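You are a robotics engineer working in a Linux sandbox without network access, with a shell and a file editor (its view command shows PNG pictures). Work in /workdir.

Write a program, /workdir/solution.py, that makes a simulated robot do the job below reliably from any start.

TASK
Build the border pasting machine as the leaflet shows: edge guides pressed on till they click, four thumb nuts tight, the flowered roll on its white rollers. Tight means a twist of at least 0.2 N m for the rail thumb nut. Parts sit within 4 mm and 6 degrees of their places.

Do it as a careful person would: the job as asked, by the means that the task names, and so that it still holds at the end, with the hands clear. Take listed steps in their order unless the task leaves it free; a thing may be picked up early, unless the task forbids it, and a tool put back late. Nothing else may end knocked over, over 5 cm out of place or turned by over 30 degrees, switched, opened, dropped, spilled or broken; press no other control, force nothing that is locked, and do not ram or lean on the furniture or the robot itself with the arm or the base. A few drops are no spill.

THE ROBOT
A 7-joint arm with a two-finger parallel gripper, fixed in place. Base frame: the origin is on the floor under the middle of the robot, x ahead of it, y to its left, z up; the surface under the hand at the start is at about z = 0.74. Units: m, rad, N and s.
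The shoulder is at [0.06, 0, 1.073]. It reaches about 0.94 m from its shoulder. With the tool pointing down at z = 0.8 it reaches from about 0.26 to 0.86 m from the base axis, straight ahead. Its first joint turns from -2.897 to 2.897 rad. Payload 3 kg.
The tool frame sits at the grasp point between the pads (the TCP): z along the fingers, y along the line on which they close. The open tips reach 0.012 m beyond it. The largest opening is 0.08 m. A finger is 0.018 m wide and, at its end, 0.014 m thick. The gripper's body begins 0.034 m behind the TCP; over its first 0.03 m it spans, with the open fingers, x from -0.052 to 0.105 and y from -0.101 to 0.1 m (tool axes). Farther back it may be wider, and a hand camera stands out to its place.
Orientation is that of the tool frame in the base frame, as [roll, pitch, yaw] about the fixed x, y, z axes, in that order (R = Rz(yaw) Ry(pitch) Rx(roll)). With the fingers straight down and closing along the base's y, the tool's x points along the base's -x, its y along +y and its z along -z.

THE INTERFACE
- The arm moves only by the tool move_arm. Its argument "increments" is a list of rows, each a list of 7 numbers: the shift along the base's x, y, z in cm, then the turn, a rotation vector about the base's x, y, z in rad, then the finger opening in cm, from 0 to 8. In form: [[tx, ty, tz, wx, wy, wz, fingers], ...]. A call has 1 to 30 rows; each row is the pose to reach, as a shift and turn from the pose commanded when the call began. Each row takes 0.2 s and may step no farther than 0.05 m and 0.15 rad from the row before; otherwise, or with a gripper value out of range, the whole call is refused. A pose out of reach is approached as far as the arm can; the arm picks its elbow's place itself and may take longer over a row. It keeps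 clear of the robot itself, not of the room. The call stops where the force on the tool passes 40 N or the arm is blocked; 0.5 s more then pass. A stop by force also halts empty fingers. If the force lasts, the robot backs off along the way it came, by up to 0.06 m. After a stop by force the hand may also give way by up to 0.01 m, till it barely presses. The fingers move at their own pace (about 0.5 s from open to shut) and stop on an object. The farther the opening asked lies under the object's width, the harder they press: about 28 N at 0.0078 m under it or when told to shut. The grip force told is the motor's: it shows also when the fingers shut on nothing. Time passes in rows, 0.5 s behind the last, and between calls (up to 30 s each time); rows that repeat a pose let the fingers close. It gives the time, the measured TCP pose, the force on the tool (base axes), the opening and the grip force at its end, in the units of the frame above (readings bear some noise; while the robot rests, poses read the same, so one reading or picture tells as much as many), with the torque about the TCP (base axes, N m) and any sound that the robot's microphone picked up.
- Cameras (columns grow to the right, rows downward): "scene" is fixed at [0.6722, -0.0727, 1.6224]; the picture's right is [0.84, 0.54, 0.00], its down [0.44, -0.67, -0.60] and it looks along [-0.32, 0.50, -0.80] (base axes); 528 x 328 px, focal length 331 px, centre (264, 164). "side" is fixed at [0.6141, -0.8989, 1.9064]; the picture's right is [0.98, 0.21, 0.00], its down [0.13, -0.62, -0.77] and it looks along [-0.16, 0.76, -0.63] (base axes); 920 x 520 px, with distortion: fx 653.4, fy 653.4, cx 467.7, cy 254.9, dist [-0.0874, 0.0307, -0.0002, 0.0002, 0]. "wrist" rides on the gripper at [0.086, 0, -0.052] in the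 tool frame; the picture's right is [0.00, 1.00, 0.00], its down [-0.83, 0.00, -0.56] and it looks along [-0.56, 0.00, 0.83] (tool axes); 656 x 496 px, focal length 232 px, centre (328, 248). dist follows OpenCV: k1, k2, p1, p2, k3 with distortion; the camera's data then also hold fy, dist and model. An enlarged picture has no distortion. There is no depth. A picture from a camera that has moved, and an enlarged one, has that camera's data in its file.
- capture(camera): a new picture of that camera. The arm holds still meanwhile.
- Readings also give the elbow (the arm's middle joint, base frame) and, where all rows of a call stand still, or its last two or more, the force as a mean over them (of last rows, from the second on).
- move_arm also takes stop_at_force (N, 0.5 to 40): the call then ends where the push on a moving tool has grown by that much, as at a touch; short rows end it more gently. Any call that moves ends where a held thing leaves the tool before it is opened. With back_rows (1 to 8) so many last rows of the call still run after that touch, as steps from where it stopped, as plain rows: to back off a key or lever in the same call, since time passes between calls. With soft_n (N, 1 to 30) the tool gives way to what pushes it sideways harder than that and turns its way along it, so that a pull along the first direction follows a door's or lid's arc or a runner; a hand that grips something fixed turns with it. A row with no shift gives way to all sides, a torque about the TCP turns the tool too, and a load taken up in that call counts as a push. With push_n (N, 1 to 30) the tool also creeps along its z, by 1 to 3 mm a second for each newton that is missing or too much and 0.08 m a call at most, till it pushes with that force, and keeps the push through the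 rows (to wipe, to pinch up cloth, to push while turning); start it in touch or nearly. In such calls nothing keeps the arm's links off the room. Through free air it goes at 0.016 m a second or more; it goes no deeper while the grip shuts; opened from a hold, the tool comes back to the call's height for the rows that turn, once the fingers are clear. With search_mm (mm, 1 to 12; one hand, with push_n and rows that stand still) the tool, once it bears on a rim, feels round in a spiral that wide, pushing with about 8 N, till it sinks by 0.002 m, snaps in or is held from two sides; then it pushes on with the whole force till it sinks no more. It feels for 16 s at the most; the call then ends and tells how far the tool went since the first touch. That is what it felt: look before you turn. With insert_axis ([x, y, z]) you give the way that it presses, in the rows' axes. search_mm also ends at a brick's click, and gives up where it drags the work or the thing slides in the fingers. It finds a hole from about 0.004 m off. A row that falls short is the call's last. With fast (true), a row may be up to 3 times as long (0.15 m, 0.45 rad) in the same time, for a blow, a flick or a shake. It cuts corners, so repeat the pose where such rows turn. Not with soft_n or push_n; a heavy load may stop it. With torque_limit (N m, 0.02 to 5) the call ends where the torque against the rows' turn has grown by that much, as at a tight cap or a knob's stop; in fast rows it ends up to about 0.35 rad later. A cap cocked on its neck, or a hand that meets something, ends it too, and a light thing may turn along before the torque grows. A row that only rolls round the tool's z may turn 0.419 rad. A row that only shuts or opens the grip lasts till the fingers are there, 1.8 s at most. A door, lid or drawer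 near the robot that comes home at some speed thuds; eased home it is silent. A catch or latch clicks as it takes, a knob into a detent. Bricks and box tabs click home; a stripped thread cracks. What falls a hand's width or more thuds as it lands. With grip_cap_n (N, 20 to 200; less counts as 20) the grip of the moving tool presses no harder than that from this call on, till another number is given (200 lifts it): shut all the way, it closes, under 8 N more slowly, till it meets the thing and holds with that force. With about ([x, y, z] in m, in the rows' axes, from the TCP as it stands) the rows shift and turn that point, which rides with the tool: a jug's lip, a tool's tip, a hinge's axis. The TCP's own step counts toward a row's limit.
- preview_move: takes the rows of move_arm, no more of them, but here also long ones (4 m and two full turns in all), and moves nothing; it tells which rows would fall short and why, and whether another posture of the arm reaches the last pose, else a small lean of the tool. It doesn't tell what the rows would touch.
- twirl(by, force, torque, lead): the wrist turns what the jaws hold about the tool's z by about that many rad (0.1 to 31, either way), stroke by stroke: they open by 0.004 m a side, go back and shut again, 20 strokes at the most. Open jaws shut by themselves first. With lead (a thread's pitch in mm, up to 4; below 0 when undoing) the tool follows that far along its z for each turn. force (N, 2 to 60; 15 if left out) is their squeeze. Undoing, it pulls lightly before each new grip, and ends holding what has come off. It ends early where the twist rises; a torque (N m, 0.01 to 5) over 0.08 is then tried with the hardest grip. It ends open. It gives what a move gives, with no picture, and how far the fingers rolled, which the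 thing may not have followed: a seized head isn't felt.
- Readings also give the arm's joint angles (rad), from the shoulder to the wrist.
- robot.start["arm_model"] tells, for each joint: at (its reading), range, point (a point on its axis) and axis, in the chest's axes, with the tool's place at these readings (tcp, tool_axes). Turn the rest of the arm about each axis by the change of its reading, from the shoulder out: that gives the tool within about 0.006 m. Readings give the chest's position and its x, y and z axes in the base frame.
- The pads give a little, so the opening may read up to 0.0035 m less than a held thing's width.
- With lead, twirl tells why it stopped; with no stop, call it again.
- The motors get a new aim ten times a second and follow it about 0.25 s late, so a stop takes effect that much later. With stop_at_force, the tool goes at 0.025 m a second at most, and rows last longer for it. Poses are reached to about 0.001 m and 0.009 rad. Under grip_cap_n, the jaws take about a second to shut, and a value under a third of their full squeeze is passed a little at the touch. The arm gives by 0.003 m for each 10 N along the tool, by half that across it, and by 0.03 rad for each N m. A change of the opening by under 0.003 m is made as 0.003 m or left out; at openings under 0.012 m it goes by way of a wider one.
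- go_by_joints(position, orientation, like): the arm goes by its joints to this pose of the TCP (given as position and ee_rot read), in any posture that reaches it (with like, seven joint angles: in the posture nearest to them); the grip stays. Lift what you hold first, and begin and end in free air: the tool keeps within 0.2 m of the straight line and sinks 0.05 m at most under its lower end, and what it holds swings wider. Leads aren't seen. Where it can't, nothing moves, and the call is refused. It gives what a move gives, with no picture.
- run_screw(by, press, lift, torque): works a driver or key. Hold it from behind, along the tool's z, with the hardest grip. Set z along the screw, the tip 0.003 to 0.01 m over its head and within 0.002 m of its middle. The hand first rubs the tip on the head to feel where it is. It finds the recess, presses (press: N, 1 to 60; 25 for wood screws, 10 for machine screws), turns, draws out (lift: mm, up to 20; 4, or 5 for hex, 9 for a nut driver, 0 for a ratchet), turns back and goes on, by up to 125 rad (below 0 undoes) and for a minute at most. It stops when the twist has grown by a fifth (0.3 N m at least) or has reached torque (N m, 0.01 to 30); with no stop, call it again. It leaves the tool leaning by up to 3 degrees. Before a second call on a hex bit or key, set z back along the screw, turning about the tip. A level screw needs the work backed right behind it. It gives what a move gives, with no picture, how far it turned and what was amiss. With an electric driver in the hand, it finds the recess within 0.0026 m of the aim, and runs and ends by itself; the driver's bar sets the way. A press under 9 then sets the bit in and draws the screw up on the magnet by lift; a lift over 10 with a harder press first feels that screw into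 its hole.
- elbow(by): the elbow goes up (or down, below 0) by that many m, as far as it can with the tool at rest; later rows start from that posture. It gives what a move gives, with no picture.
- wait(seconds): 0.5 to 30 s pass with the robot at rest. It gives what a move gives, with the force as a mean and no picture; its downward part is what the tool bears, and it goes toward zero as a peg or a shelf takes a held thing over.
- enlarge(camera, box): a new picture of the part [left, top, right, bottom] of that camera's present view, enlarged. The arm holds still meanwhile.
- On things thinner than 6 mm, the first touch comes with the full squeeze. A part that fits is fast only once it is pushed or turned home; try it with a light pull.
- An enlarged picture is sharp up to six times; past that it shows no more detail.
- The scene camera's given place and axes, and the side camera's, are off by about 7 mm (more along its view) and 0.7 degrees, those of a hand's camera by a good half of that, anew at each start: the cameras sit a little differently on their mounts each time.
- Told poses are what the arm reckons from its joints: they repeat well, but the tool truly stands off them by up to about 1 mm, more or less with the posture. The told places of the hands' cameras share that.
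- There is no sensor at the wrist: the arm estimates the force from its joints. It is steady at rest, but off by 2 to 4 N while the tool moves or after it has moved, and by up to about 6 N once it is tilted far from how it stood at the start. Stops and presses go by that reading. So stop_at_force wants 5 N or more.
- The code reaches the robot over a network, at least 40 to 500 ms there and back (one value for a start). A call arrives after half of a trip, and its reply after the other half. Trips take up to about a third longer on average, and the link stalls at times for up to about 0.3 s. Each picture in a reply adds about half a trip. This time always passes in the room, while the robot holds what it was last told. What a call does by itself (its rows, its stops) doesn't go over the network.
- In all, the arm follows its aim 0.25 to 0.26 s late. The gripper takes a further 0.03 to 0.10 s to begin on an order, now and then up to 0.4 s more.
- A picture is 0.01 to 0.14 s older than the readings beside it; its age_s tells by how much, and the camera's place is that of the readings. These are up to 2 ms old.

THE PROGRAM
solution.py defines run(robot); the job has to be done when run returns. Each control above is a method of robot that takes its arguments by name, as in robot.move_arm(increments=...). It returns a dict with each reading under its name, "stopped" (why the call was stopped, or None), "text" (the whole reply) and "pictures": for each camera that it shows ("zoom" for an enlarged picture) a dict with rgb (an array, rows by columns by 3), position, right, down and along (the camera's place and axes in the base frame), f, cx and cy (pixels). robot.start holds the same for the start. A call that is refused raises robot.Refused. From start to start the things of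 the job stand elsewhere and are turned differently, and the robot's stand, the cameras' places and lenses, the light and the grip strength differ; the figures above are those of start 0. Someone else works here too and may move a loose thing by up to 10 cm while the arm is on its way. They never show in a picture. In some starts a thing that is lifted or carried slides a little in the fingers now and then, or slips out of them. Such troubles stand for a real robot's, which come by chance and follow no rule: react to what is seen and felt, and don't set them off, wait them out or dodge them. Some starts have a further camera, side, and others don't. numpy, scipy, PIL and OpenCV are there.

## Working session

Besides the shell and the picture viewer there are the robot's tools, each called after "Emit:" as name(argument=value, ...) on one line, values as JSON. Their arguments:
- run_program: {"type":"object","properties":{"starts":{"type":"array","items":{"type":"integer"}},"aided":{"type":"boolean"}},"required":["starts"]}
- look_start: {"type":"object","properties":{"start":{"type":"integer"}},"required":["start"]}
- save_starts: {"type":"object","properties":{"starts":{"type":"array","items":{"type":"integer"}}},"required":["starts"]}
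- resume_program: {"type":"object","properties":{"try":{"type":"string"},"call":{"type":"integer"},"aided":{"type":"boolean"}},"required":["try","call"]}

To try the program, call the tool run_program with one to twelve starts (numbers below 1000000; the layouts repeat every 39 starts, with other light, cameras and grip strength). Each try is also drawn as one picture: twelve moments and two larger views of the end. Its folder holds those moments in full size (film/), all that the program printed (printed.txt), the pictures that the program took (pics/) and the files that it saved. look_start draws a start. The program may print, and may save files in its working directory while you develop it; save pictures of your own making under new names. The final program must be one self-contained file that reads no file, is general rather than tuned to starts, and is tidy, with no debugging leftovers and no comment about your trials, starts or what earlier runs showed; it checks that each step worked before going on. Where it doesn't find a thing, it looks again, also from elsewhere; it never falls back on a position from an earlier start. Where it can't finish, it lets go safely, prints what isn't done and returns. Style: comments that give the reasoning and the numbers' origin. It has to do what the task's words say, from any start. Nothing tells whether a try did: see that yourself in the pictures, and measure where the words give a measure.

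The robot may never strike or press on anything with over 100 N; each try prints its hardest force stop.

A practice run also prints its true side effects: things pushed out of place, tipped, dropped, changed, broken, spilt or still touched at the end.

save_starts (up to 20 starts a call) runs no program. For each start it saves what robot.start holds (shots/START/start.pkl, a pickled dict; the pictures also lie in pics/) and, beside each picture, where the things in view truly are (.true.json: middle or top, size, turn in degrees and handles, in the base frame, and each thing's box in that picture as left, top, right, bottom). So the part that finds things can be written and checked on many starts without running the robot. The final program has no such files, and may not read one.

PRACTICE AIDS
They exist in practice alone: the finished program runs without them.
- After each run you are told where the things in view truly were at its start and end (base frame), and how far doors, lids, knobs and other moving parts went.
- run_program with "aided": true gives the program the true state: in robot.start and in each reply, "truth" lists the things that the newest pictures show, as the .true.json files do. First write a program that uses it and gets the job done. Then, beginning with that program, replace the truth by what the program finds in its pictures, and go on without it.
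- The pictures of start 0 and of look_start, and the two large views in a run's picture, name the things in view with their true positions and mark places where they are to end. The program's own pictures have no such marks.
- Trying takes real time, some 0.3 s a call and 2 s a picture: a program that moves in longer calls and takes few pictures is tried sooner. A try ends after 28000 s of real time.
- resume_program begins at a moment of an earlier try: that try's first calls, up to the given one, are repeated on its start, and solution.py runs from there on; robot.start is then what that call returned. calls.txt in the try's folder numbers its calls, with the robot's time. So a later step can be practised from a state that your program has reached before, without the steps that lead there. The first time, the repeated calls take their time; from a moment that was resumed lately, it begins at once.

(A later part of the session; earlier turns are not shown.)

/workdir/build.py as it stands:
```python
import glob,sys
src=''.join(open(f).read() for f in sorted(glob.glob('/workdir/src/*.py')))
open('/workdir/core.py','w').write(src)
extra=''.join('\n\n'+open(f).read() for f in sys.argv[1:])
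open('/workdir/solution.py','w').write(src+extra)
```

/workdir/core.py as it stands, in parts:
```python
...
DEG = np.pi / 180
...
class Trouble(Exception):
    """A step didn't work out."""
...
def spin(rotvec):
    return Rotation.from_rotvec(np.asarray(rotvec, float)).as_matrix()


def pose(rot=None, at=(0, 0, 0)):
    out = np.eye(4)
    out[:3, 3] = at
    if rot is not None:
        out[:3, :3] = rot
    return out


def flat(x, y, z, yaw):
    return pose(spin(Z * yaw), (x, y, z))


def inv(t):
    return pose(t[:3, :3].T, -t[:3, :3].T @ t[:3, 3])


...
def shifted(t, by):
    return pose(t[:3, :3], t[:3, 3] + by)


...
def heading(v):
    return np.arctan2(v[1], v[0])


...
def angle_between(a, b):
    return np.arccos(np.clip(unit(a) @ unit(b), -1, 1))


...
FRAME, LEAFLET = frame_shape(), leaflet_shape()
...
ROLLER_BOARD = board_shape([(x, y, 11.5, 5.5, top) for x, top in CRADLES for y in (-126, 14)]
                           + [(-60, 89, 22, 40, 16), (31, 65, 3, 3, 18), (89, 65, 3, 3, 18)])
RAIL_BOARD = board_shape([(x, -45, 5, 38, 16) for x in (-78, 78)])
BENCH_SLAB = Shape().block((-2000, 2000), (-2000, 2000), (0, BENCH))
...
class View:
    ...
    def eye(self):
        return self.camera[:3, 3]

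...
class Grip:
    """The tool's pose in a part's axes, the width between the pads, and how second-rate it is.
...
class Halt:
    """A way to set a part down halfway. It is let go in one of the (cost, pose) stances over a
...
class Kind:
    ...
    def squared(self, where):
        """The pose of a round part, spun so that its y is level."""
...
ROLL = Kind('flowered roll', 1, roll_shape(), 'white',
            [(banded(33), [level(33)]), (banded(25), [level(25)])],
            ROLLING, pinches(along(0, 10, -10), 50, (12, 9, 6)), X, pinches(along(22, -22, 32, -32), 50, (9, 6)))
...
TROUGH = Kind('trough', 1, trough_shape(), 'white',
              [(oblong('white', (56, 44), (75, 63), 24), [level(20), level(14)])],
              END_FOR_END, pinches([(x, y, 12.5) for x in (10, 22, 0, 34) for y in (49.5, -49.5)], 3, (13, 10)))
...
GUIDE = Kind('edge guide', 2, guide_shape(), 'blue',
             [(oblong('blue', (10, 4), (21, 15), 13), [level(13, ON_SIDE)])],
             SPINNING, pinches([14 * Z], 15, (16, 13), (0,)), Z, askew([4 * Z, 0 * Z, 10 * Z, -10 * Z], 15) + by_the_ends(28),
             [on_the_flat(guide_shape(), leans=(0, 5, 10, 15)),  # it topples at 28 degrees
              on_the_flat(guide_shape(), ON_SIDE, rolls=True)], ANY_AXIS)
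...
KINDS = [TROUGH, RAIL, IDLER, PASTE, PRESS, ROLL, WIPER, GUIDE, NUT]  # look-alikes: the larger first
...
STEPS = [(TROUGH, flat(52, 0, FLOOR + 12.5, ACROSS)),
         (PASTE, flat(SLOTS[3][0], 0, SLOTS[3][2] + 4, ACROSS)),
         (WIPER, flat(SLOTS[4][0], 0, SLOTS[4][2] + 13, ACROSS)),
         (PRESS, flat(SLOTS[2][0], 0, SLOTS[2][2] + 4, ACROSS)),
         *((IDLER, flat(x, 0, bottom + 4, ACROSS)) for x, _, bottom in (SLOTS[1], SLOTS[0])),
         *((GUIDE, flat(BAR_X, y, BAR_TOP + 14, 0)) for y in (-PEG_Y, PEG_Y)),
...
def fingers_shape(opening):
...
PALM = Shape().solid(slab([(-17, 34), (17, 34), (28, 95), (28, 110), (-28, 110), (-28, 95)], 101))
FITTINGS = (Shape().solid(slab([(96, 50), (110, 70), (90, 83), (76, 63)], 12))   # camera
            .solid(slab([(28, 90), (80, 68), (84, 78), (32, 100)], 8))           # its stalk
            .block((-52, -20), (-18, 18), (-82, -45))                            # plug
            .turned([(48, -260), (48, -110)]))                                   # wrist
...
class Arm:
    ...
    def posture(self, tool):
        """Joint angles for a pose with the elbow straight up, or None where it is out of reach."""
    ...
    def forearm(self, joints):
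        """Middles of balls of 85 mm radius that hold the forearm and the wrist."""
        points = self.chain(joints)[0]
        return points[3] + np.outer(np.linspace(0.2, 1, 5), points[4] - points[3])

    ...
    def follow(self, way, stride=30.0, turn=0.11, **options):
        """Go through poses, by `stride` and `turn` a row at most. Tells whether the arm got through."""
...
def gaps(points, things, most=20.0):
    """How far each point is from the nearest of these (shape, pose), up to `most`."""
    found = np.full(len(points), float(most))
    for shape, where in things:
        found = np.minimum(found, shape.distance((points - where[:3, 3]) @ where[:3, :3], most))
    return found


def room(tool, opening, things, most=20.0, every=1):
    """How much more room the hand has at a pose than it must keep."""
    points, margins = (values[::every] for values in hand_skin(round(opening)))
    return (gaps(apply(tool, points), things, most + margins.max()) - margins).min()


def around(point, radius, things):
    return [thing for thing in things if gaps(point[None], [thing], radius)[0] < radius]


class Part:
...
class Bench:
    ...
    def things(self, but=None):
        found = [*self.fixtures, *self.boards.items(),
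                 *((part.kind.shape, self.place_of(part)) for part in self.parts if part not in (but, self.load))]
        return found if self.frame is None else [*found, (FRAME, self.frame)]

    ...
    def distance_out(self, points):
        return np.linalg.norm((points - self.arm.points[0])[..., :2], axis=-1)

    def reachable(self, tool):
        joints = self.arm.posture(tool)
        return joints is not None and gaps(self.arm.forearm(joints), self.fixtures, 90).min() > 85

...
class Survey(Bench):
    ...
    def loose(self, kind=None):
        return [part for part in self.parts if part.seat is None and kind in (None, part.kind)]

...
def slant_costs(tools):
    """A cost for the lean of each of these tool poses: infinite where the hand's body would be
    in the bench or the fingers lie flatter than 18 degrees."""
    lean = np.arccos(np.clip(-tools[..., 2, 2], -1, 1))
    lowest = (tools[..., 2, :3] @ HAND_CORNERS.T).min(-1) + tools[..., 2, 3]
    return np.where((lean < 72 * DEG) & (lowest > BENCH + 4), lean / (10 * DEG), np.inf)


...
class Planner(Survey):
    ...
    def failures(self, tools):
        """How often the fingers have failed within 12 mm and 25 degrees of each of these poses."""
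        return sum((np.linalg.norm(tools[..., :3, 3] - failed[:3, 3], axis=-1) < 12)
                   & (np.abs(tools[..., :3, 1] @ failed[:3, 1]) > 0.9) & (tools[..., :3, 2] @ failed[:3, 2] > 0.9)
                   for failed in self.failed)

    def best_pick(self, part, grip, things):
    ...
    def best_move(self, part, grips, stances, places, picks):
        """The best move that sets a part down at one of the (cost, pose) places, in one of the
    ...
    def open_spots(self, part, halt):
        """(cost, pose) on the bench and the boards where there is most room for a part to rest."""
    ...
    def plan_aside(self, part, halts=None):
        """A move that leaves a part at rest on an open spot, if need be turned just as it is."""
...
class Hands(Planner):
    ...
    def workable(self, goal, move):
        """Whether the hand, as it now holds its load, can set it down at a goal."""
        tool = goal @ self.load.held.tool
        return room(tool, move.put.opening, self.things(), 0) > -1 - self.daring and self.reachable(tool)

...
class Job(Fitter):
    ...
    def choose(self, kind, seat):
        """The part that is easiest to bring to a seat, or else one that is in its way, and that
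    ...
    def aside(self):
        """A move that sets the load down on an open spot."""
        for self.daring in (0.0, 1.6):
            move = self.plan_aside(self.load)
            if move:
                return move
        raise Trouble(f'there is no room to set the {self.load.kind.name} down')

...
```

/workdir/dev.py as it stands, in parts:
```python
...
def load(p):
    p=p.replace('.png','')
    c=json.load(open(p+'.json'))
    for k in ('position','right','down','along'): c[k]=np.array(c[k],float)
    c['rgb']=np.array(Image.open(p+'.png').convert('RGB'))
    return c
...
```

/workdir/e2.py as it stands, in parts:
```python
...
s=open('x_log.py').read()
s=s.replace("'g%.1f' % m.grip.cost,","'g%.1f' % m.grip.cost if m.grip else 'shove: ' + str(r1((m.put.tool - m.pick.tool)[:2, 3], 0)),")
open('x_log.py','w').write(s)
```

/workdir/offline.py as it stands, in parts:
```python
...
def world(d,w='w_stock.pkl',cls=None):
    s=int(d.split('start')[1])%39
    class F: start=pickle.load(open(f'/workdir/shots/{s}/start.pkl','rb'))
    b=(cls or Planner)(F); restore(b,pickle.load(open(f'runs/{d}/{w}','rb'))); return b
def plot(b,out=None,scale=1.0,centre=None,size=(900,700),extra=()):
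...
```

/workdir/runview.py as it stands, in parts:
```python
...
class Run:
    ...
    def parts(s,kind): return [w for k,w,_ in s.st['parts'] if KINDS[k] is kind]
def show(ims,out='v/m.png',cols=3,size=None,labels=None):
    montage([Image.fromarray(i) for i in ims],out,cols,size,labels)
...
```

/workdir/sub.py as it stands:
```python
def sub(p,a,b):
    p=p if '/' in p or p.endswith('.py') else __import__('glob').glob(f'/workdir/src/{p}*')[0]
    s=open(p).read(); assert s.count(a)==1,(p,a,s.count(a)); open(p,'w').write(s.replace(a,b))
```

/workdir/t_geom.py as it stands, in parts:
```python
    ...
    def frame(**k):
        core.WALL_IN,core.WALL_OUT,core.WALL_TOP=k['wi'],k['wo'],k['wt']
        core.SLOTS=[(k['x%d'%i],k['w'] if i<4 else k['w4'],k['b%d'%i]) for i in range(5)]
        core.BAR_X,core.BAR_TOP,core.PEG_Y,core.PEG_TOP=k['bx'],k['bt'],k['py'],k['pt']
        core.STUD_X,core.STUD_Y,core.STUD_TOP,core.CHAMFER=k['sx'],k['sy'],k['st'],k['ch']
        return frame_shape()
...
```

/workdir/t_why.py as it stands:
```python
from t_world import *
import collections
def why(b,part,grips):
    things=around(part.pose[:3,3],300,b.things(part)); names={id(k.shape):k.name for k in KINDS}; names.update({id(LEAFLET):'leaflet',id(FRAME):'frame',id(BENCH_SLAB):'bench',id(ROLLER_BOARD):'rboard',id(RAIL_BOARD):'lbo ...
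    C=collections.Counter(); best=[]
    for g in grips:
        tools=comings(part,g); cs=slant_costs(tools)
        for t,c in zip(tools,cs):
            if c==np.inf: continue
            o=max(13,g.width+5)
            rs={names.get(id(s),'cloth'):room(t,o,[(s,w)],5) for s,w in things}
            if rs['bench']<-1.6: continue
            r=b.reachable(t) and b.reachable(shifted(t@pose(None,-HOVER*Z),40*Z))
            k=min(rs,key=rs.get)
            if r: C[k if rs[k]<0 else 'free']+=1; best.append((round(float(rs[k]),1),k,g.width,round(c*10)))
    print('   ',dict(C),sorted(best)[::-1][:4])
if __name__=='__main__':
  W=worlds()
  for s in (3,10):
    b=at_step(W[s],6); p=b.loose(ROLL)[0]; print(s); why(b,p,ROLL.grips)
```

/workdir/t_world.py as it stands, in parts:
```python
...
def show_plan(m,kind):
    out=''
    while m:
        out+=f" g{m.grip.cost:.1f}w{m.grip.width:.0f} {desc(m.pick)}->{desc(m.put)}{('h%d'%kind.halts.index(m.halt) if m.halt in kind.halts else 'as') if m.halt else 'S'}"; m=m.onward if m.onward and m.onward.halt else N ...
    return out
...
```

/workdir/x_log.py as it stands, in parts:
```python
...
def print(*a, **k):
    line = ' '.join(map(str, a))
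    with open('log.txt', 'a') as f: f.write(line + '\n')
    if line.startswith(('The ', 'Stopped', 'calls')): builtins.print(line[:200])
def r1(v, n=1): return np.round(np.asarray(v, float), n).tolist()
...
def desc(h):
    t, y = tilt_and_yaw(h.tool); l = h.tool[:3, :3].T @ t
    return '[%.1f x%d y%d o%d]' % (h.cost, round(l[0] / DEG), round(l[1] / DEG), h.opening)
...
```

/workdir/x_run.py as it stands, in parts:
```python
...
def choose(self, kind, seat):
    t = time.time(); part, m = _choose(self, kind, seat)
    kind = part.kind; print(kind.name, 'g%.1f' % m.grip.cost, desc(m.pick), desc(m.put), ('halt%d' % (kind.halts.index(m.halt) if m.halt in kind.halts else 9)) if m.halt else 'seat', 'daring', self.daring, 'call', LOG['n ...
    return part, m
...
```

```bash
cd /workdir
python - <<'EOF'
s=open('/workdir/x_run.py').read()
a="'g%.1f' % m.grip.cost,"; assert a in s
open('/workdir/x_run.py','w').write(s.replace(a,"'g%.1f' % m.grip.cost if m.grip else 'shove: ' + str(r1((m.put.tool - m.pick.tool)[:2, 3], 0)),"))
EOF
python digest.py 029 6; sed -n '/== step 0/,$p' runs/029_start71/log.txt | cut -c1-170 | head -40
```

```text
029_start57 The machine is built. calls 882 real 2819 s |  {} boards 2 fixtures 3  grip gives tw [0.53, 0.47, 0.5, 0.47]
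   minq {'find_leaflet': (0.81, 'white', '27'), 'check_part': (0.65, 'brass', '705'), 'grip': (0.75, '13', '772'), 'fit_frame': (0.7, 'green', '156'), 'check_seat': (0.73, 'blue', '437')}
  s0 slid pic161 q=0.88 d=[0.3, 0.1, 4.3] r=[-0.1, 2.9, -0.1] w=2.4 imprint
  s5 white roller: the arm was held up on its way (stopped in row 5: the held thing left the tool; the commanded pose is now the measured one)
029_start63 The machine is built. calls 883 real 2842 s |  {} boards 2 fixtures 3  grip gives tw [0.38, 0.37, 0.32, 0.37]
   minq {'find_leaflet': (0.79, 'white', '27'), 'check_part': (0.69, 'brass', '764'), 'grip': (0.51, '7', '425'), 'fit_frame': (0.7, 'green', '633'), 'check_seat': (0.68, 'black', '271')}
  s13 search
029_start71    #171 move_arm rows=30 calls 174 real 562 s |  {} boards 2 fixtures 3  grip  tw []
   minq {'find_leaflet': (0.84, 'white', '27'), 'check_part': (0.94, 'white', '143'), 'grip': (0.92, '0', '160'), 'fit_frame': (0.83, 'green', '155')}
  s0 trough: the trough has slid too far in the fingers
  s0 trough: there is no room to set the trough down
  s0 trough: there is no room to set the trough down
  s0 trough: there is no room to set the trough down
  s0 trough: there is no room to set the trough down
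  s0 trough: there is no room to set the trough down
  ... 4 more
029_start75    fit check_seat blue p == step 7 edge guide from call |  {} boards 2 fixtures 3  grip  tw []
   minq {'find_leaflet': (0.78, 'white', '27'), 'check_part': (0.79, 'blue', '392'), 'grip': (0.74, '3', '267'), 'fit_frame': (0.73, 'green', '156'), 'check_seat': (0.66, 'black', '277')}
  s6 slid pic379 q=0.86 d=[-2.7, -0.0, 2.0] r=[-0.4, -9.8, 0.6] w=13.5 imprint
  s6 slid pic411 q=0.81 d=[0.2, -0.0, 2.8] r=[0.0, 0.1, 0.0] w=13.9 imprint
029_start77    fit check_seat blue p == step 7 edge guide from call |  {} boards 2 fixtures 3  grip  tw []
   minq {'find_leaflet': (0.78, 'white', '27'), 'fit_frame': (0.73, 'green', '271'), 'check_part': (0.76, 'blue', '428'), 'grip': (0.66, '3', '262'), 'check_seat': (0.64, 'black', '283')}
  s0 draw: r 797 [-12.4, -17.9, 0.0] call 138
  s3 slid pic273 q=0.74 d=[3.7, -0.0, 0.4] r=[0.0, -0.7, 0.1] w=18.7 model
  s4 white roller: the white roller has slipped out of the fingers
  s6 flowered roll g1.8 [1.1 x-5 y-8 o58] [0.0 x0 y-8 o58] halt0 daring 0.8 call 369 22s at [231.0, 832.0, 774.0]
  s6 edge guide g4.1 [6.6 x0 y40 o27] [3.2 x0 y-35 o23] halt0 daring 1.6 call 396 30s at [362.0, 810.0, 748.0]
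029_start103    fit check_seat blue p == step 7 edge guide from call |  {} boards 2 fixtures 3  grip  tw []
   minq {'find_leaflet': (0.85, 'white', '27'), 'check_part': (0.82, 'black', '241'), 'grip': (0.58, '3', '246'), 'fit_frame': (0.77, 'green', '187'), 'check_seat': (0.72, 'black', '267')}
== step 0 trough from call 136
   stock {} boards 2 fixtures 3 mount [0.2, 2.2, -4.7, -0.1, -0.2, -0.0]
trough g0.8 [0.8 x-1 y2 o15] [1.4 x0 y8 o13] seat daring 0.0 call 136 0s at [723.0, 348.0, 760.0]
   fit check_part white pic140 n=1 q=0.95 d=[0.8, 0.5, -0.2] r=[0.0, 0.1, -0.0]
   fit check_part white pic143 n=2 q=0.94 d=[0.8, 0.7, -0.2] r=[-0.1, 0.1, 0.0]
   board [-1.7, 0.5, 0.0]
   grip pic148 q=0.93 d=[-0.1, -0.5, 0.4] r=[0.6, 0.1, 0.3] w=2.6 learn
   grip pic151 q=0.93 d=[0.0, -0.0, 0.1] r=[0.1, -0.0, 0.0] w=2.6 imprint
   fit fit_frame green pic155 n=1 q=0.83 d=[0.1, 0.3, 0.0] r=[-0.1, -0.0, -0.0]
   fit fit_frame green pic158 n=2 q=0.83 d=[0.1, 0.2, 0.0] r=[-0.1, -0.1, -0.0]
   grip pic160 q=0.92 d=[-0.0, -0.0, 0.1] r=[0.1, -0.0, 0.0] w=2.6 imprint
trough: the trough has slid too far in the fingers
trough: there is no room to set the trough down
trough: there is no room to set the trough down
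trough: there is no room to set the trough down
trough: there is no room to set the trough down
trough: there is no room to set the trough down
Stopped: the trough could not be built in. Not built in: trough, paste roller, wiper, press roller, white roller, white roller, edge guide, edge guide, rail, rail, thumb 
Clearing the hand: there is no room to set the trough down
Clearing the hand: there is no room to set the trough down
Clearing the hand: there is no room to set the trough down
   #171 move_arm rows=30 {'stop_at_force': 7.0} t=460 z=775.2 F=[2.2, 1.5, 4.1] w=2.6 q3=0.28 stopped in row 18: the force on the tool changed by as much as was asked; th
calls 174 real 562 s
```

```bash
cd /workdir && cat > t_71.py <<'EOF'
from t_why import *
d='029_start71'
R=Run(d); b=world(d,'w_stock.pkl',Job)
p,m=b.choose(TROUGH,STEPS[0][1]); print(desc(m.put), r1(b.arm.posture(m.put.tool),2), r1(b.arm.limits,2))
names={id(k.shape):k.name for k in KINDS}; names.update({id(LEAFLET):'leaflet',id(FRAME):'frame',id(BENCH_SLAB):'bench',id(ROLLER_BOARD):'rboard',id(RAIL_BOARD):'lboard'})
print({names.get(id(s),'cloth'):round(float(room(m.put.tool,m.put.opening,[(s,w)],5)),1) for s,w in b.things(p)})
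print(r1(inv(b.frame)@m.put.tool,2))
T=R(160).tool; print(r1(inv(b.frame)@T,2), b.arm.posture(T))
for h in TROUGH.halts: print(len(b.open_spots(p,h)))
show([plot(b,scale=0.9),R.raw(160)],cols=2,size=(800,620))
EOF
timeout 500 python t_71.py
```

```text
[1.4 x0 y8 o13] [0.98, 0.43, 0.0, 2.42, 0.47, 0.31, 1.24] [[-2.76, -1.63, -2.76, 0.62, -1.4, 0.3, -3.55], [2.76, 1.63, 2.76, 2.94, 1.4, 3.02, 1.98]]
{'bench': 5.0, 'leaflet': 5.0, 'cloth': 5.0, 'rboard': 5.0, 'lboard': 5.0, 'rail': 5.0, 'white roller': 5.0, 'paste roller': 5.0, 'press roller': 5.0, 'flowered roll': 5.0, 'wiper': 5.0, 'edge guide': 5.0, 'thumb nut': 5.0, 'frame': 1.9}
[[-0.0, -1.0, -0.0, 101.5], [-0.99, 0.0, -0.14, -10.14], [0.14, -0.0, -0.99, 34.01], [0.0, 0.0, 0.0, 1.0]]
[[0.01, -1.0, -0.01, 101.15], [-0.99, -0.0, -0.14, -9.31], [0.14, 0.01, -0.99, 107.3], [0.0, 0.0, 0.0, 1.0]] [0.95470986 0.21917694 0.         2.47087286 0.33345312 0.45155046
 1.35332823]
0
```

```bash
cd /workdir && cat > e4.py <<'EOF'
from sub import sub
sub('30',"""        self.limits = np.array(model['range']).T + [[0.1], [-0.1]]
        # Short of a stretched elbow and a straight or flipped wrist, where the arm can't be steered.
        self.limits[0, 3], self.limits[:, 4], self.limits[0, 5] = 0.62, (-1.4, 1.4), 0.3
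""","""        self.limits = np.array(model['range']).T + [[0.03], [-0.03]]
        # Short of a stretched elbow and a straight or flipped wrist, where the arm can't be steered.
        self.limits[0, 3], self.limits[:, 4], self.limits[0, 5] = 0.55, (-1.47, 1.47), 0.23
""")
sub('40',"""    def reachable(self, tool):
        joints = self.arm.posture(tool)
        return joints is not None and gaps(self.arm.forearm(joints), self.fixtures, 90).min() > 85
""","""    def reachable(self, tool):
        \"\"\"Whether a pose may be planned on: each joint keeps 0.07 for the corrections that follow.\"\"\"
        joints = self.arm.posture(tool)
        return (joints is not None and np.abs(joints - self.arm.limits).min() > 0.07
                and gaps(self.arm.forearm(joints), self.fixtures, 90).min() > 85)
""")
sub('60',"""    def workable(self, goal, move):
        \"\"\"Whether the hand, as it now holds its load, can set it down at a goal.\"\"\"
        tool = goal @ self.load.held.tool
        return room(tool, move.put.opening, self.things(), 0) > -1 - self.daring and self.reachable(tool)

""","")
sub('60',"""        if not self.workable(goal, move):
            raise Trouble(f'the {part.kind.name} has slid too far in the fingers')
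        arm.follow([shifted(goal @ part.held.tool, (rise - 2) * Z)] * 2)
""","""        tool = goal @ part.held.tool
        if room(tool, move.put.opening, self.things(), 0) < -1 - self.daring or arm.posture(tool) is None:
            self.failed += (tool,)
            raise Trouble(f'the {part.kind.name} cannot be set down as it now sits in the fingers')
        arm.follow([shifted(tool, (rise - 2) * Z)] * 2)
""")
sub('50',"""                costs = cost + slant_costs(highest @ stance @ kind.twins @ grip.tool)
""","""                tools = highest @ stance @ kind.twins @ grip.tool
                costs = cost + slant_costs(tools) + 6 * self.failures(tools)
""")
sub('50',"""    def plan_halt(self, part, halt, picks, onward):
""","""    def plan_back(self, part):
        \"\"\"A move that puts the load back where it was taken.\"\"\"
        halt = Halt(np.eye(4), [(0, np.eye(4))])
        move = self.best_move(part, [part.held], halt.stances, [(0, part.pose)], {})
        if move:
            move.halt = halt
        return move

    def plan_halt(self, part, halt, picks, onward):
""")
sub('70',"""        \"\"\"A move that sets the load down on an open spot.\"\"\"""","""        \"\"\"A move that sets the load down on an open spot, or else where it came from.\"\"\"""")
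sub('70',"move = self.plan_aside(self.load)","move = self.plan_aside(self.load) or self.plan_back(self.load)")
EOF
python e4.py && python build.py x_log.py x_run.py && cat > t_sh.py <<'EOF'
from t_why import *
ims=[]
for d in ('029_start75','029_start77'):
    b=world(d,'w_7.pkl',Job); g=b.loose(GUIDE)[0]; print(d,r1(g.pose,2)[:3]); why(b,g,GUIDE.grips+GUIDE.turning_grips)
    t=time.time(); p,m=b.choose(GUIDE,STEPS[7][1]); print(b.daring,m.grip,m.cost,desc(m.pick),r1((m.place-p.pose)[:3,3]),time.time()-t)
    tool=m.pick.tool
    ims.append(plot(b,scale=2.0,centre=p.pose[:3,3],extra=[(fingers_shape(13),tool),(PALM,tool),(FITTINGS,tool),(GUIDE.shape,m.place)]))
    p.pose=m.place; t=time.time(); print(show_plan(b.choose(GUIDE,STEPS[7][1])[1],GUIDE),b.daring,time.time()-t)
show(ims,cols=2,size=(800,620))
b=world('029_start71','w_stock.pkl',Job); p,m=b.choose(TROUGH,STEPS[0][1]); p.held=Grip(m.grip.tool,3,0); b.load=p; b.arm.tool=m.put.tool; m=b.aside(); print(desc(m.put),r1(m.place[:3,3]))
EOF
timeout 550 python t_sh.py
```

```text
(no output)
```

```bash
cd /workdir && ls -la e4.py t_sh.py core.py solution.py 2>&1; grep -c 'plan_back' src/50_plan.py src/70_job.py core.py; grep -n '0.55, (-1.47' src/30_arm.py; grep -c 'def workable' src/60_handle.py; pgrep -af 'python t_' ; ls -t /tmp/bash_jobs.$UID | head -3
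```

```text
-rw-r--r-- 1 agent agent 114686 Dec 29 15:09 core.py
-rw-r--r-- 1 agent agent   2940 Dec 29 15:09 e4.py
-rw-r--r-- 1 agent agent 122004 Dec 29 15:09 solution.py
-rw-r--r-- 1 agent agent    814 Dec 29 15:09 t_sh.py
src/50_plan.py:1
src/70_job.py:1
core.py:2
62:        self.limits[0, 3], self.limits[:, 4], self.limits[0, 5] = 0.55, (-1.47, 1.47), 0.23
0
0b4efd9780f0
```

```bash
cd /workdir; cat > t_sh.py <<'EOF'
from t_why import *
import sys
d=sys.argv[1]
b=world(d,'w_7.pkl',Job); g=b.loose(GUIDE)[0]; print(d,r1(g.pose,2)[:3])
if '77' in d: b.loose(ROLL)[0].pose=flat(215,638,773,30*DEG)
for name in ('plan','make_way','plan_shove'):
    def wrapf(f,name=name):
        def h(*a):
            t=time.time(); r=f(*a)
            if time.time()-t>2: print('  ',name,a[2:] if name=='plan' else '',b.daring,bool(r),'%.0fs'%(time.time()-t),flush=True)
            return r
        return h
    setattr(b,name,wrapf(getattr(b,name)))
t=time.time(); p,m=b.choose(GUIDE,STEPS[7][1]); print(p.kind.name,b.daring,m.grip,m.cost,desc(m.pick),r1((m.place-p.pose)[:3,3]),time.time()-t,flush=True)
tool=m.pick.tool
plot(b,f'v/sh{d[-2:]}.png',scale=2.0,centre=p.pose[:3,3],extra=[(fingers_shape(13),tool),(PALM,tool),(FITTINGS,tool),(GUIDE.shape,m.place)])
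p.pose=m.place; t=time.time(); m=b.choose(GUIDE,STEPS[7][1])[1]; print(show_plan(m,GUIDE) if m.grip else 'shove again',b.daring,time.time()-t)
EOF
(timeout 400 python -u t_sh.py 029_start75 > v/o75.txt 2>&1 & timeout 400 python -u t_sh.py 029_start77 > v/o77.txt 2>&1; wait); cat v/o75.txt v/o77.txt; nproc
```

```text
029_start75 [[-0.12, 0.97, 0.2, 153.99], [0.49, 0.23, -0.84, 489.95], [-0.87, -0.0, -0.5, 752.98]]
edge guide 0.0 None 2.3231510271359483 [0.0 x-15 y0 o13] [50.0, 49.0, 0.0] 7.0796122550964355
   plan (1,) 0.0 False 54s
   plan (1,) 0.0 False 47s
   plan (1,) 0.0 False 62s
   plan (1,) 0.0 False 57s
   plan (1,) 0.0 False 45s
   plan (1,) 0.0 False 50s
   plan (1,) 0.0 False 48s
029_start77 [[0.0, -0.98, -0.2, 337.68], [-0.01, -0.2, 0.98, 816.06], [-1.0, 0.0, -0.01, 747.52]]
   plan (2,) 0.0 False 2s
   plan (2,) 0.8 False 2s
   plan (2,) 1.6 False 3s
   plan_shove  0.0 True 10s
edge guide 0.0 None 4.779819210400001 [2.2 x21 y21 o13] [55.0, -43.3, 0.0] 20.409803867340088
   plan (2,) 0.0 True 6s
 g3.1w28 [5.2 x-1 y40 o36]->[0.0 x0 y0 o36]h1 g2.0w15 [3.0 x0 y-20 o27]->[0.3 x0 y60 o23]h0 0.0 6.710010528564453
2
```

```bash
cd /workdir && cat > t_75.py <<'EOF'
from t_why import *
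b=world('029_start75','w_7.pkl',Job); g=b.loose(GUIDE)[0]
g.pose=shifted(g.pose,(50,49,0))
for h in GUIDE.halts:
    sp=b.open_spots(g,h); print(len(sp),{tuple(r1(p[:3,3],0)):round(c,1) for c,p in sp})
picks={}
h=GUIDE.halts[1]; places=b.open_spots(g,h)
for k in range(3):
    m=b.best_move(g,GUIDE.grips+GUIDE.turning_grips,h.stances,places,picks); print(show_plan(m,GUIDE),r1(m.place[:3,3],0),round(heading(m.place[:3,0])/DEG),r1((m.put.tool)[:3,:3],2))
    g2=Part(GUIDE,GUIDE.squared(m.place@h.rest)); b.parts.remove(g); b.parts.append(g2)
    for lb in (None,m.put.tool):
        g2.laid_by=lb; near=around(g2.pose[:3,3],300,b.things(g2))
        ok=[(round(angle_between(gr.tool[:3,2],Z)/DEG),round(float(np.sign(gr.tool[2,0])))) for gr in GUIDE.turning_grips[::3] if gr.width==15 and b.best_pick(g2,gr,near)]
        print('  ',lb is not None,sorted(set(ok)))
    b.parts.remove(g2); b.parts.append(g)
    places=[(c,p) for c,p in places if p is not m.place]
plot(b,'v/m.png',scale=0.9)
EOF
timeout 300 python -u t_75.py
```

```text
120 {(107.0, 559.0, 748.0): np.float64(0.6), (529.0, 329.0, 748.0): np.float64(0.9), (488.0, 400.0, 740.0): np.float64(0.9), (51.0, 588.0, 748.0): np.float64(0.9), (571.0, 286.0, 748.0): np.float64(1.0), (446.0, 443.0, 740.0): np.float64(1.0), (404.0, 486.0, 740.0): np.float64(1.0), (362.0, 557.0, 740.0): np.float64(1.1), (320.0, 599.0, 740.0): np.float64(1.2), (599.0, 229.0, 748.0): np.float64(1.3)}
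120 {(107.0, 559.0, 748.0): np.float64(0.6), (571.0, 286.0, 748.0): np.float64(1.0), (446.0, 443.0, 740.0): np.float64(1.0), (404.0, 486.0, 740.0): np.float64(1.0), (362.0, 557.0, 740.0): np.float64(1.1), (65.0, 602.0, 748.0): np.float64(1.2), (599.0, 229.0, 748.0): np.float64(1.3), (305.0, 557.0, 740.0): np.float64(1.4), (502.0, 442.0, 740.0): np.float64(1.6), (445.0, 386.0, 740.0): np.float64(1.8)}
 g4.1w15 [0.0 x0 y0 o27]->[1.6 x0 y30 o23]S [107.0, 559.0, 748.0] -60 [[0.43, -0.87, 0.25], [-0.75, -0.5, -0.43], [0.5, 0.0, -0.87]]
   False [(90, 1)]
   True [(90, 1)]
 g4.1w15 [0.0 x0 y0 o27]->[1.6 x0 y30 o23]S [107.0, 559.0, 748.0] -30 [[0.75, -0.5, 0.43], [-0.43, -0.87, -0.25], [0.5, 0.0, -0.87]]
   False [(90, 1)]
   True [(90, 1)]
 g4.1w15 [0.0 x0 y0 o27]->[1.7 x0 y30 o23]S [107.0, 559.0, 748.0] -90 [[-0.0, -1.0, -0.0], [-0.87, 0.0, -0.5], [0.5, 0.0, -0.87]]
   False [(90, -1), (90, 1)]
   True [(90, 1)]
```

```bash
cd /workdir && python - <<'EOF'
from sub import sub
sub('50',"""            places = [(cost, place) for cost, place in places if place is not move.place]
""","""            places = [(cost + 0.6 * np.allclose(place[:3, 3], move.place[:3, 3]), place)  # other spots come first now
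                      for cost, place in places if place is not move.place]
""")
EOF
python build.py x_log.py x_run.py; cat > t_71.py <<'EOF'
from t_why import *
b=world('029_start71','w_stock.pkl',Job); p,m=b.choose(TROUGH,STEPS[0][1]); print(desc(m.put),r1(b.arm.posture(m.put.tool),2))
p.held=Grip(m.grip.tool,3,0); b.load=p; b.arm.tool=m.put.tool; m=b.aside(); print(desc(m.put),r1(m.place[:3,3]))
EOF
(timeout 400 python -u t_sh.py 029_start75 > v/o75.txt 2>&1 & timeout 400 python -u t_71.py > v/o77.txt 2>&1; wait); cat v/o75.txt v/o77.txt
```

```text
029_start75 [[-0.12, 0.97, 0.2, 153.99], [0.49, 0.23, -0.84, 489.95], [-0.87, -0.0, -0.5, 752.98]]
edge guide 0.0 None 2.3231510271359483 [0.0 x-15 y0 o13] [50.0, 49.0, 0.0] 7.683223009109497
   plan (1,) 0.0 False 48s
   plan (1,) 0.0 False 59s
   plan (1,) 0.0 False 57s
   plan (1,) 0.0 False 36s
   plan (1,) 0.0 False 49s
   plan (1,) 0.0 False 41s
   plan (1,) 0.0 False 36s
   plan (1,) 0.0 False 30s
[1.4 x0 y8 o13] [0.98, 0.43, 0.0, 2.42, 0.47, 0.31, 1.24]
[0.6 x-1 y2 o13] [723.1, 347.6, 760.5]
```

```bash
cd /workdir && cat > t_75.py <<'EOF'
from t_why import *
b=world('029_start75','w_7.pkl',Job); g=b.loose(GUIDE)[0]
names={id(k.shape):k.name for k in KINDS}; names.update({id(LEAFLET):'leaflet',id(FRAME):'frame',id(BENCH_SLAB):'bench',id(ROLLER_BOARD):'rboard',id(RAIL_BOARD):'lboard'})
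why(b,g,GUIDE.grips+GUIDE.turning_grips)
lim=b.arm.limits.copy(); print(r1(lim,2)); b.arm.limits=lim+[[-1],[1]]
for i in (6,7,10,11,12,13):
    kind,seat=STEPS[i]; S=b.frame@seat; print(i,round(b.distance_out(S[:3,3])))
    for a in range(0,360,90):
        tool=S@pose(spin(Z*a*DEG))@kind.grips[0].tool
        print('   ',a,r1(b.arm.posture(tool),2),r1(b.arm.posture(shifted(tool,68*Z))[[3,5]],2),round(float(room(tool,20 if i<8 else 31,b.things(g),5)),1))
        if i>7: break
EOF
timeout 300 python -u t_75.py
```

```text
    {'frame': 56, 'rboard': 11, 'paste roller': 17} [(-3.4, 'frame', 15, 17), (-3.4, 'frame', 15, 17), (-4.2, 'rboard', 15, 17), (-4.8, 'rboard', 15, 17)]
[[-2.83, -1.7, -2.83, 0.55, -1.47, 0.23, -3.62], [2.83, 1.7, 2.83, 3.01, 1.47, 3.09, 2.05]]
6 476
    0 [1.01, 0.31, 0.0, 2.47, 0.0, 0.36, 1.8] [2.48, 0.53] -5.8
    90 [1.01, 0.31, 0.0, 2.47, -0.0, 0.36, 0.23] [2.48, 0.53] 1.6
    180 [1.01, 0.31, 0.0, 2.47, 0.0, 0.36, -1.34] [2.48, 0.53] -5.8
    270 [1.01, 0.31, 0.0, 2.47, 0.0, 0.36, -2.91] [2.48, 0.53] 1.6
7 373
    0 [1.07, 0.13, 0.0, 2.8, 0.0, 0.22, 1.87] [2.81, 0.45] -5.8
    90 [1.07, 0.13, 0.0, 2.8, -0.0, 0.22, 0.3] [2.81, 0.45] 2.0
    180 [1.07, 0.13, 0.0, 2.8, 0.0, 0.22, -1.28] [2.81, 0.45] -5.8
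    270 [1.07, 0.13, 0.0, 2.8, 0.01, 0.22, -2.85] [2.81, 0.45] 2.0
10 480
    0 [0.79, 0.25, 0.0, 2.47, 0.0, 0.43, 1.59] [2.46, 0.6] 5.0
11 340
    0 [0.8, -0.04, 0.0, 2.91, 0.0, 0.27, 1.6] [2.91, 0.54] 5.0
12 537
    0 [1.24, 0.36, 0.0, 2.27, 0.0, 0.51, 2.03] [2.26, 0.66] 5.0
13 417
    0 [1.39, 0.12, 0.0, 2.67, 0.0, 0.35, 2.19] [2.67, 0.56] 5.0
```

```bash
cd /workdir && wc -l src/*.py && cat src/30*.py
```

```text
    99 src/00_head.py
   145 src/10_shapes.py
   127 src/15_kit.py
    37 src/18_colour.py
   185 src/20_vision.py
    74 src/25_search.py
   205 src/28_kinds.py
   154 src/30_arm.py
    87 src/35_camera.py
   153 src/40_bench.py
   237 src/45_stock.py
   261 src/50_plan.py
   219 src/60_handle.py
   274 src/70_job.py
  2257 total


# ---------------------------------------------------------------- the hand and the arm
# The hand's outline was measured in pictures of it; it agrees with the sizes that are given.


def fingers_shape(opening):
    shape = Shape()
    levels = [(9, 14.5, TIP), (9, 14.5, -6), (10.5, 25.5, -24), (10.5, 25.5, -34)]  # x, thickness, z
    for side, part in itertools.product((-1, 1), (levels[:2], levels[1:])):
        shape.solid([(x * k, side * (opening / 2 + y), z)
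                     for x, thickness, z in part for k in (-1, 1) for y in (0, thickness)])
    return shape


def slab(outline, half):
    return [(x, y, -behind) for x, behind in outline for y in (-half, half)]


PALM = Shape().solid(slab([(-17, 34), (17, 34), (28, 95), (28, 110), (-28, 110), (-28, 95)], 101))
FITTINGS = (Shape().solid(slab([(96, 50), (110, 70), (90, 83), (76, 63)], 12))   # camera
            .solid(slab([(28, 90), (80, 68), (84, 78), (32, 100)], 8))           # its stalk
            .block((-52, -20), (-18, 18), (-82, -45))                            # plug
            .turned([(48, -260), (48, -110)]))                                   # wrist
BODY_SKIN = np.vstack([PALM.skin(7.0), FITTINGS.skin(7.0)])
FINGER_SKIN = fingers_shape(20.0).skin(3.0)


@functools.cache
def hand_skin(opening):
    """Points on the hand, and the room that each must keep: the fingertips are placed to about a
    millimetre, while the body, which is known less well, swings with each error of angle."""
    fingers = FINGER_SKIN + np.outer(np.sign(FINGER_SKIN[:, 1]) * (opening - 20) / 2, Y)
    return (np.vstack([fingers, BODY_SKIN]),
            np.r_[np.where(fingers[:, 2] > -10, 1.0, 1.5), np.full(len(BODY_SKIN), 4.0)])


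def tilt_and_yaw(tool):
    """The tool's lean from straight down (a rotation vector) and its camera side's heading."""
    lean = swing(-Z, tool[:3, 2])
    return Rotation.from_matrix(lean).as_rotvec(), heading(lean.T @ tool[:3, 0])


def leaning(tilt, yaw, at):
    return pose(spin(tilt) @ spin(Z * yaw) @ DOWN, at)


class Arm:
    """The robot's last readings, its reach and its moves."""

    def __init__(self, robot):
        self.robot, self.heard = robot, []
        self.note(robot.start)
        self.aim, self.opening = self.tool, 80.0  # what was commanded last; rows count from it
        model = robot.start['arm_model']
        chest = pose(np.array(robot.start['chest axes']).T, np.array(robot.start['chest position']) * 1000)
        self.points = apply(chest, np.array(model['point']) * 1000)
        self.axes = unit(np.array(model['axis']) @ chest[:3, :3].T)
        self.zero, self.zero_tool = self.joints, self.tool
        self.limits = np.array(model['range']).T + [[0.03], [-0.03]]
        # Short of a stretched elbow and a straight or flipped wrist, where the arm can't be steered.
        self.limits[0, 3], self.limits[:, 4], self.limits[0, 5] = 0.55, (-1.47, 1.47), 0.23
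        self.crosses = np.cross(np.eye(3), self.axes[:, None])

    def note(self, reply):
        self.tool = pose(Rotation.from_euler('xyz', reply['ee_rot']).as_matrix(),
                         np.array(reply['position']) * 1000)
        self.width = reply['gripper_width'] * 1000
        self.force, self.twist = np.array(reply['contact_force']), reply['moment'][2]
        self.joints = np.array(reply['joint angles'])
        self.stopped, self.text = reply['stopped'], reply['text']
        self.heard += [line for line in self.text.splitlines() if line.startswith('heard')]
        return reply

    def azimuth(self, point):
        return heading(point - self.points[0])

    def chain(self, joints):
        """The joints' points and axes, and the tool's pose."""
        turns = (joints - self.zero)[:, None, None]
        turns = np.eye(3) + np.sin(turns) * self.crosses + (1 - np.cos(turns)) * self.crosses @ self.crosses
        moved, points, axes = np.eye(4), [], []
        for point, axis, turn in zip(self.points, self.axes, turns):
            points.append(apply(moved, point))
            axes.append(moved[:3, :3] @ axis)
            moved = moved @ pose(turn, point - turn @ point)
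        return np.array(points), np.array(axes), moved @ self.zero_tool

    def posture(self, tool):
        """Joint angles for a pose with the elbow straight up, or None where it is out of reach."""
        azimuth = self.azimuth(tool[:3, 3] - 200 * tool[:3, 2])
        joints = np.array([azimuth, 0.4, 0, 1.7, 0, 1.0, wrap(azimuth - tilt_and_yaw(tool)[1] + np.pi)])
        scale, used = np.r_[1, 1, 1, 300, 300, 300], [0, 1, 3, 4, 5, 6]
        for _ in range(20):
            points, axes, reached = self.chain(joints)
            miss = difference(tool, reached) * scale
            if np.linalg.norm(miss) < 0.5:
                low, high = self.limits
                joints[6] = wrap(joints[6] - (low[6] + high[6]) / 2) + (low[6] + high[6]) / 2
                return joints if np.all((joints > low) & (joints < high)) else None
            slope = (np.c_[np.cross(axes, reached[:3, 3] - points), axes] * scale)[used]
            step = np.linalg.solve(slope @ slope.T + 100 * np.eye(6), slope @ miss)
            joints[used] += step / max(1, np.abs(step).max() / 0.5)
        return None

    def forearm(self, joints):
        """Middles of balls of 85 mm radius that hold the forearm and the wrist."""
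        points = self.chain(joints)[0]
        return points[3] + np.outer(np.linspace(0.2, 1, 5), points[4] - points[3])

    def sweep(self, start, end, roll, stride):
        """Poses from one to another, turning the way round that the last joint allows; it has to
        roll by about so much."""
        (tilt_a, yaw_a), (tilt_b, yaw_b) = tilt_and_yaw(start), tilt_and_yaw(end)
        turn = wrap(self.azimuth(end[:3, 3]) - self.azimuth(start[:3, 3])) - roll
        turn += wrap(yaw_b - yaw_a - turn)
        shift = end[:3, 3] - start[:3, 3]
        count = int(max(np.linalg.norm(shift) / stride, np.linalg.norm([*(tilt_b - tilt_a), turn]) / 0.1)) + 1
        return [leaning(tilt_a + k * (tilt_b - tilt_a), yaw_a + k * turn, start[:3, 3] + k * shift)
                for k in np.linspace(0, 1, count + 1)]

    def follow(self, way, stride=30.0, turn=0.11, **options):
        """Go through poses, by `stride` and `turn` a row at most. Tells whether the arm got through."""
        rows = []
        for a, b in zip([self.aim, *way], way):
            step = difference(b, a)
            count = int(max(np.linalg.norm(step[:3]) / stride, np.linalg.norm(step[3:]) / turn)) + 1
            rows += [nudged(a, step * (k + 1) / count) for k in range(count)]
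        while rows:
            # A turn is given from the call's start, so a call keeps well under a half turn.
            now = list(itertools.takewhile(lambda row: np.linalg.norm(difference(row, self.aim)[3:]) < 2.3, rows[:30]))
            if not self.send(now, **options):
                return False
            rows = rows[len(now):]
        return True

    def send(self, rows, **options):
        steps = [difference(row, self.aim) for row in rows]
        self.note(self.robot.move_arm(increments=[
            [float(v) for v in (*step[:3] / 10, *step[3:], self.opening / 10)] for step in steps], **options))
        through = not self.stopped and np.linalg.norm(difference(rows[-1], self.tool)[:3]) < 10
        self.aim = rows[-1] if through and 'push_n' not in options else self.tool
        return through

    def rest(self):
        """Let the free arm come to rest. Its joints stick, so that it stands off the commanded
        pose by up to 0.7 mm either way; only a larger gap shows that the aim is off."""
        self.note(self.robot.wait(seconds=0.5))
        gap, sticking = difference(self.tool, self.aim), np.repeat([0.7, 0.004], 3)
        self.aim = nudged(self.aim, gap - 0.8 * np.clip(gap, -sticking, sticking))

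    def set_opening(self, opening):
        self.opening = float(np.clip(opening, 0, 80))
        self.send([self.aim] * 3)
```

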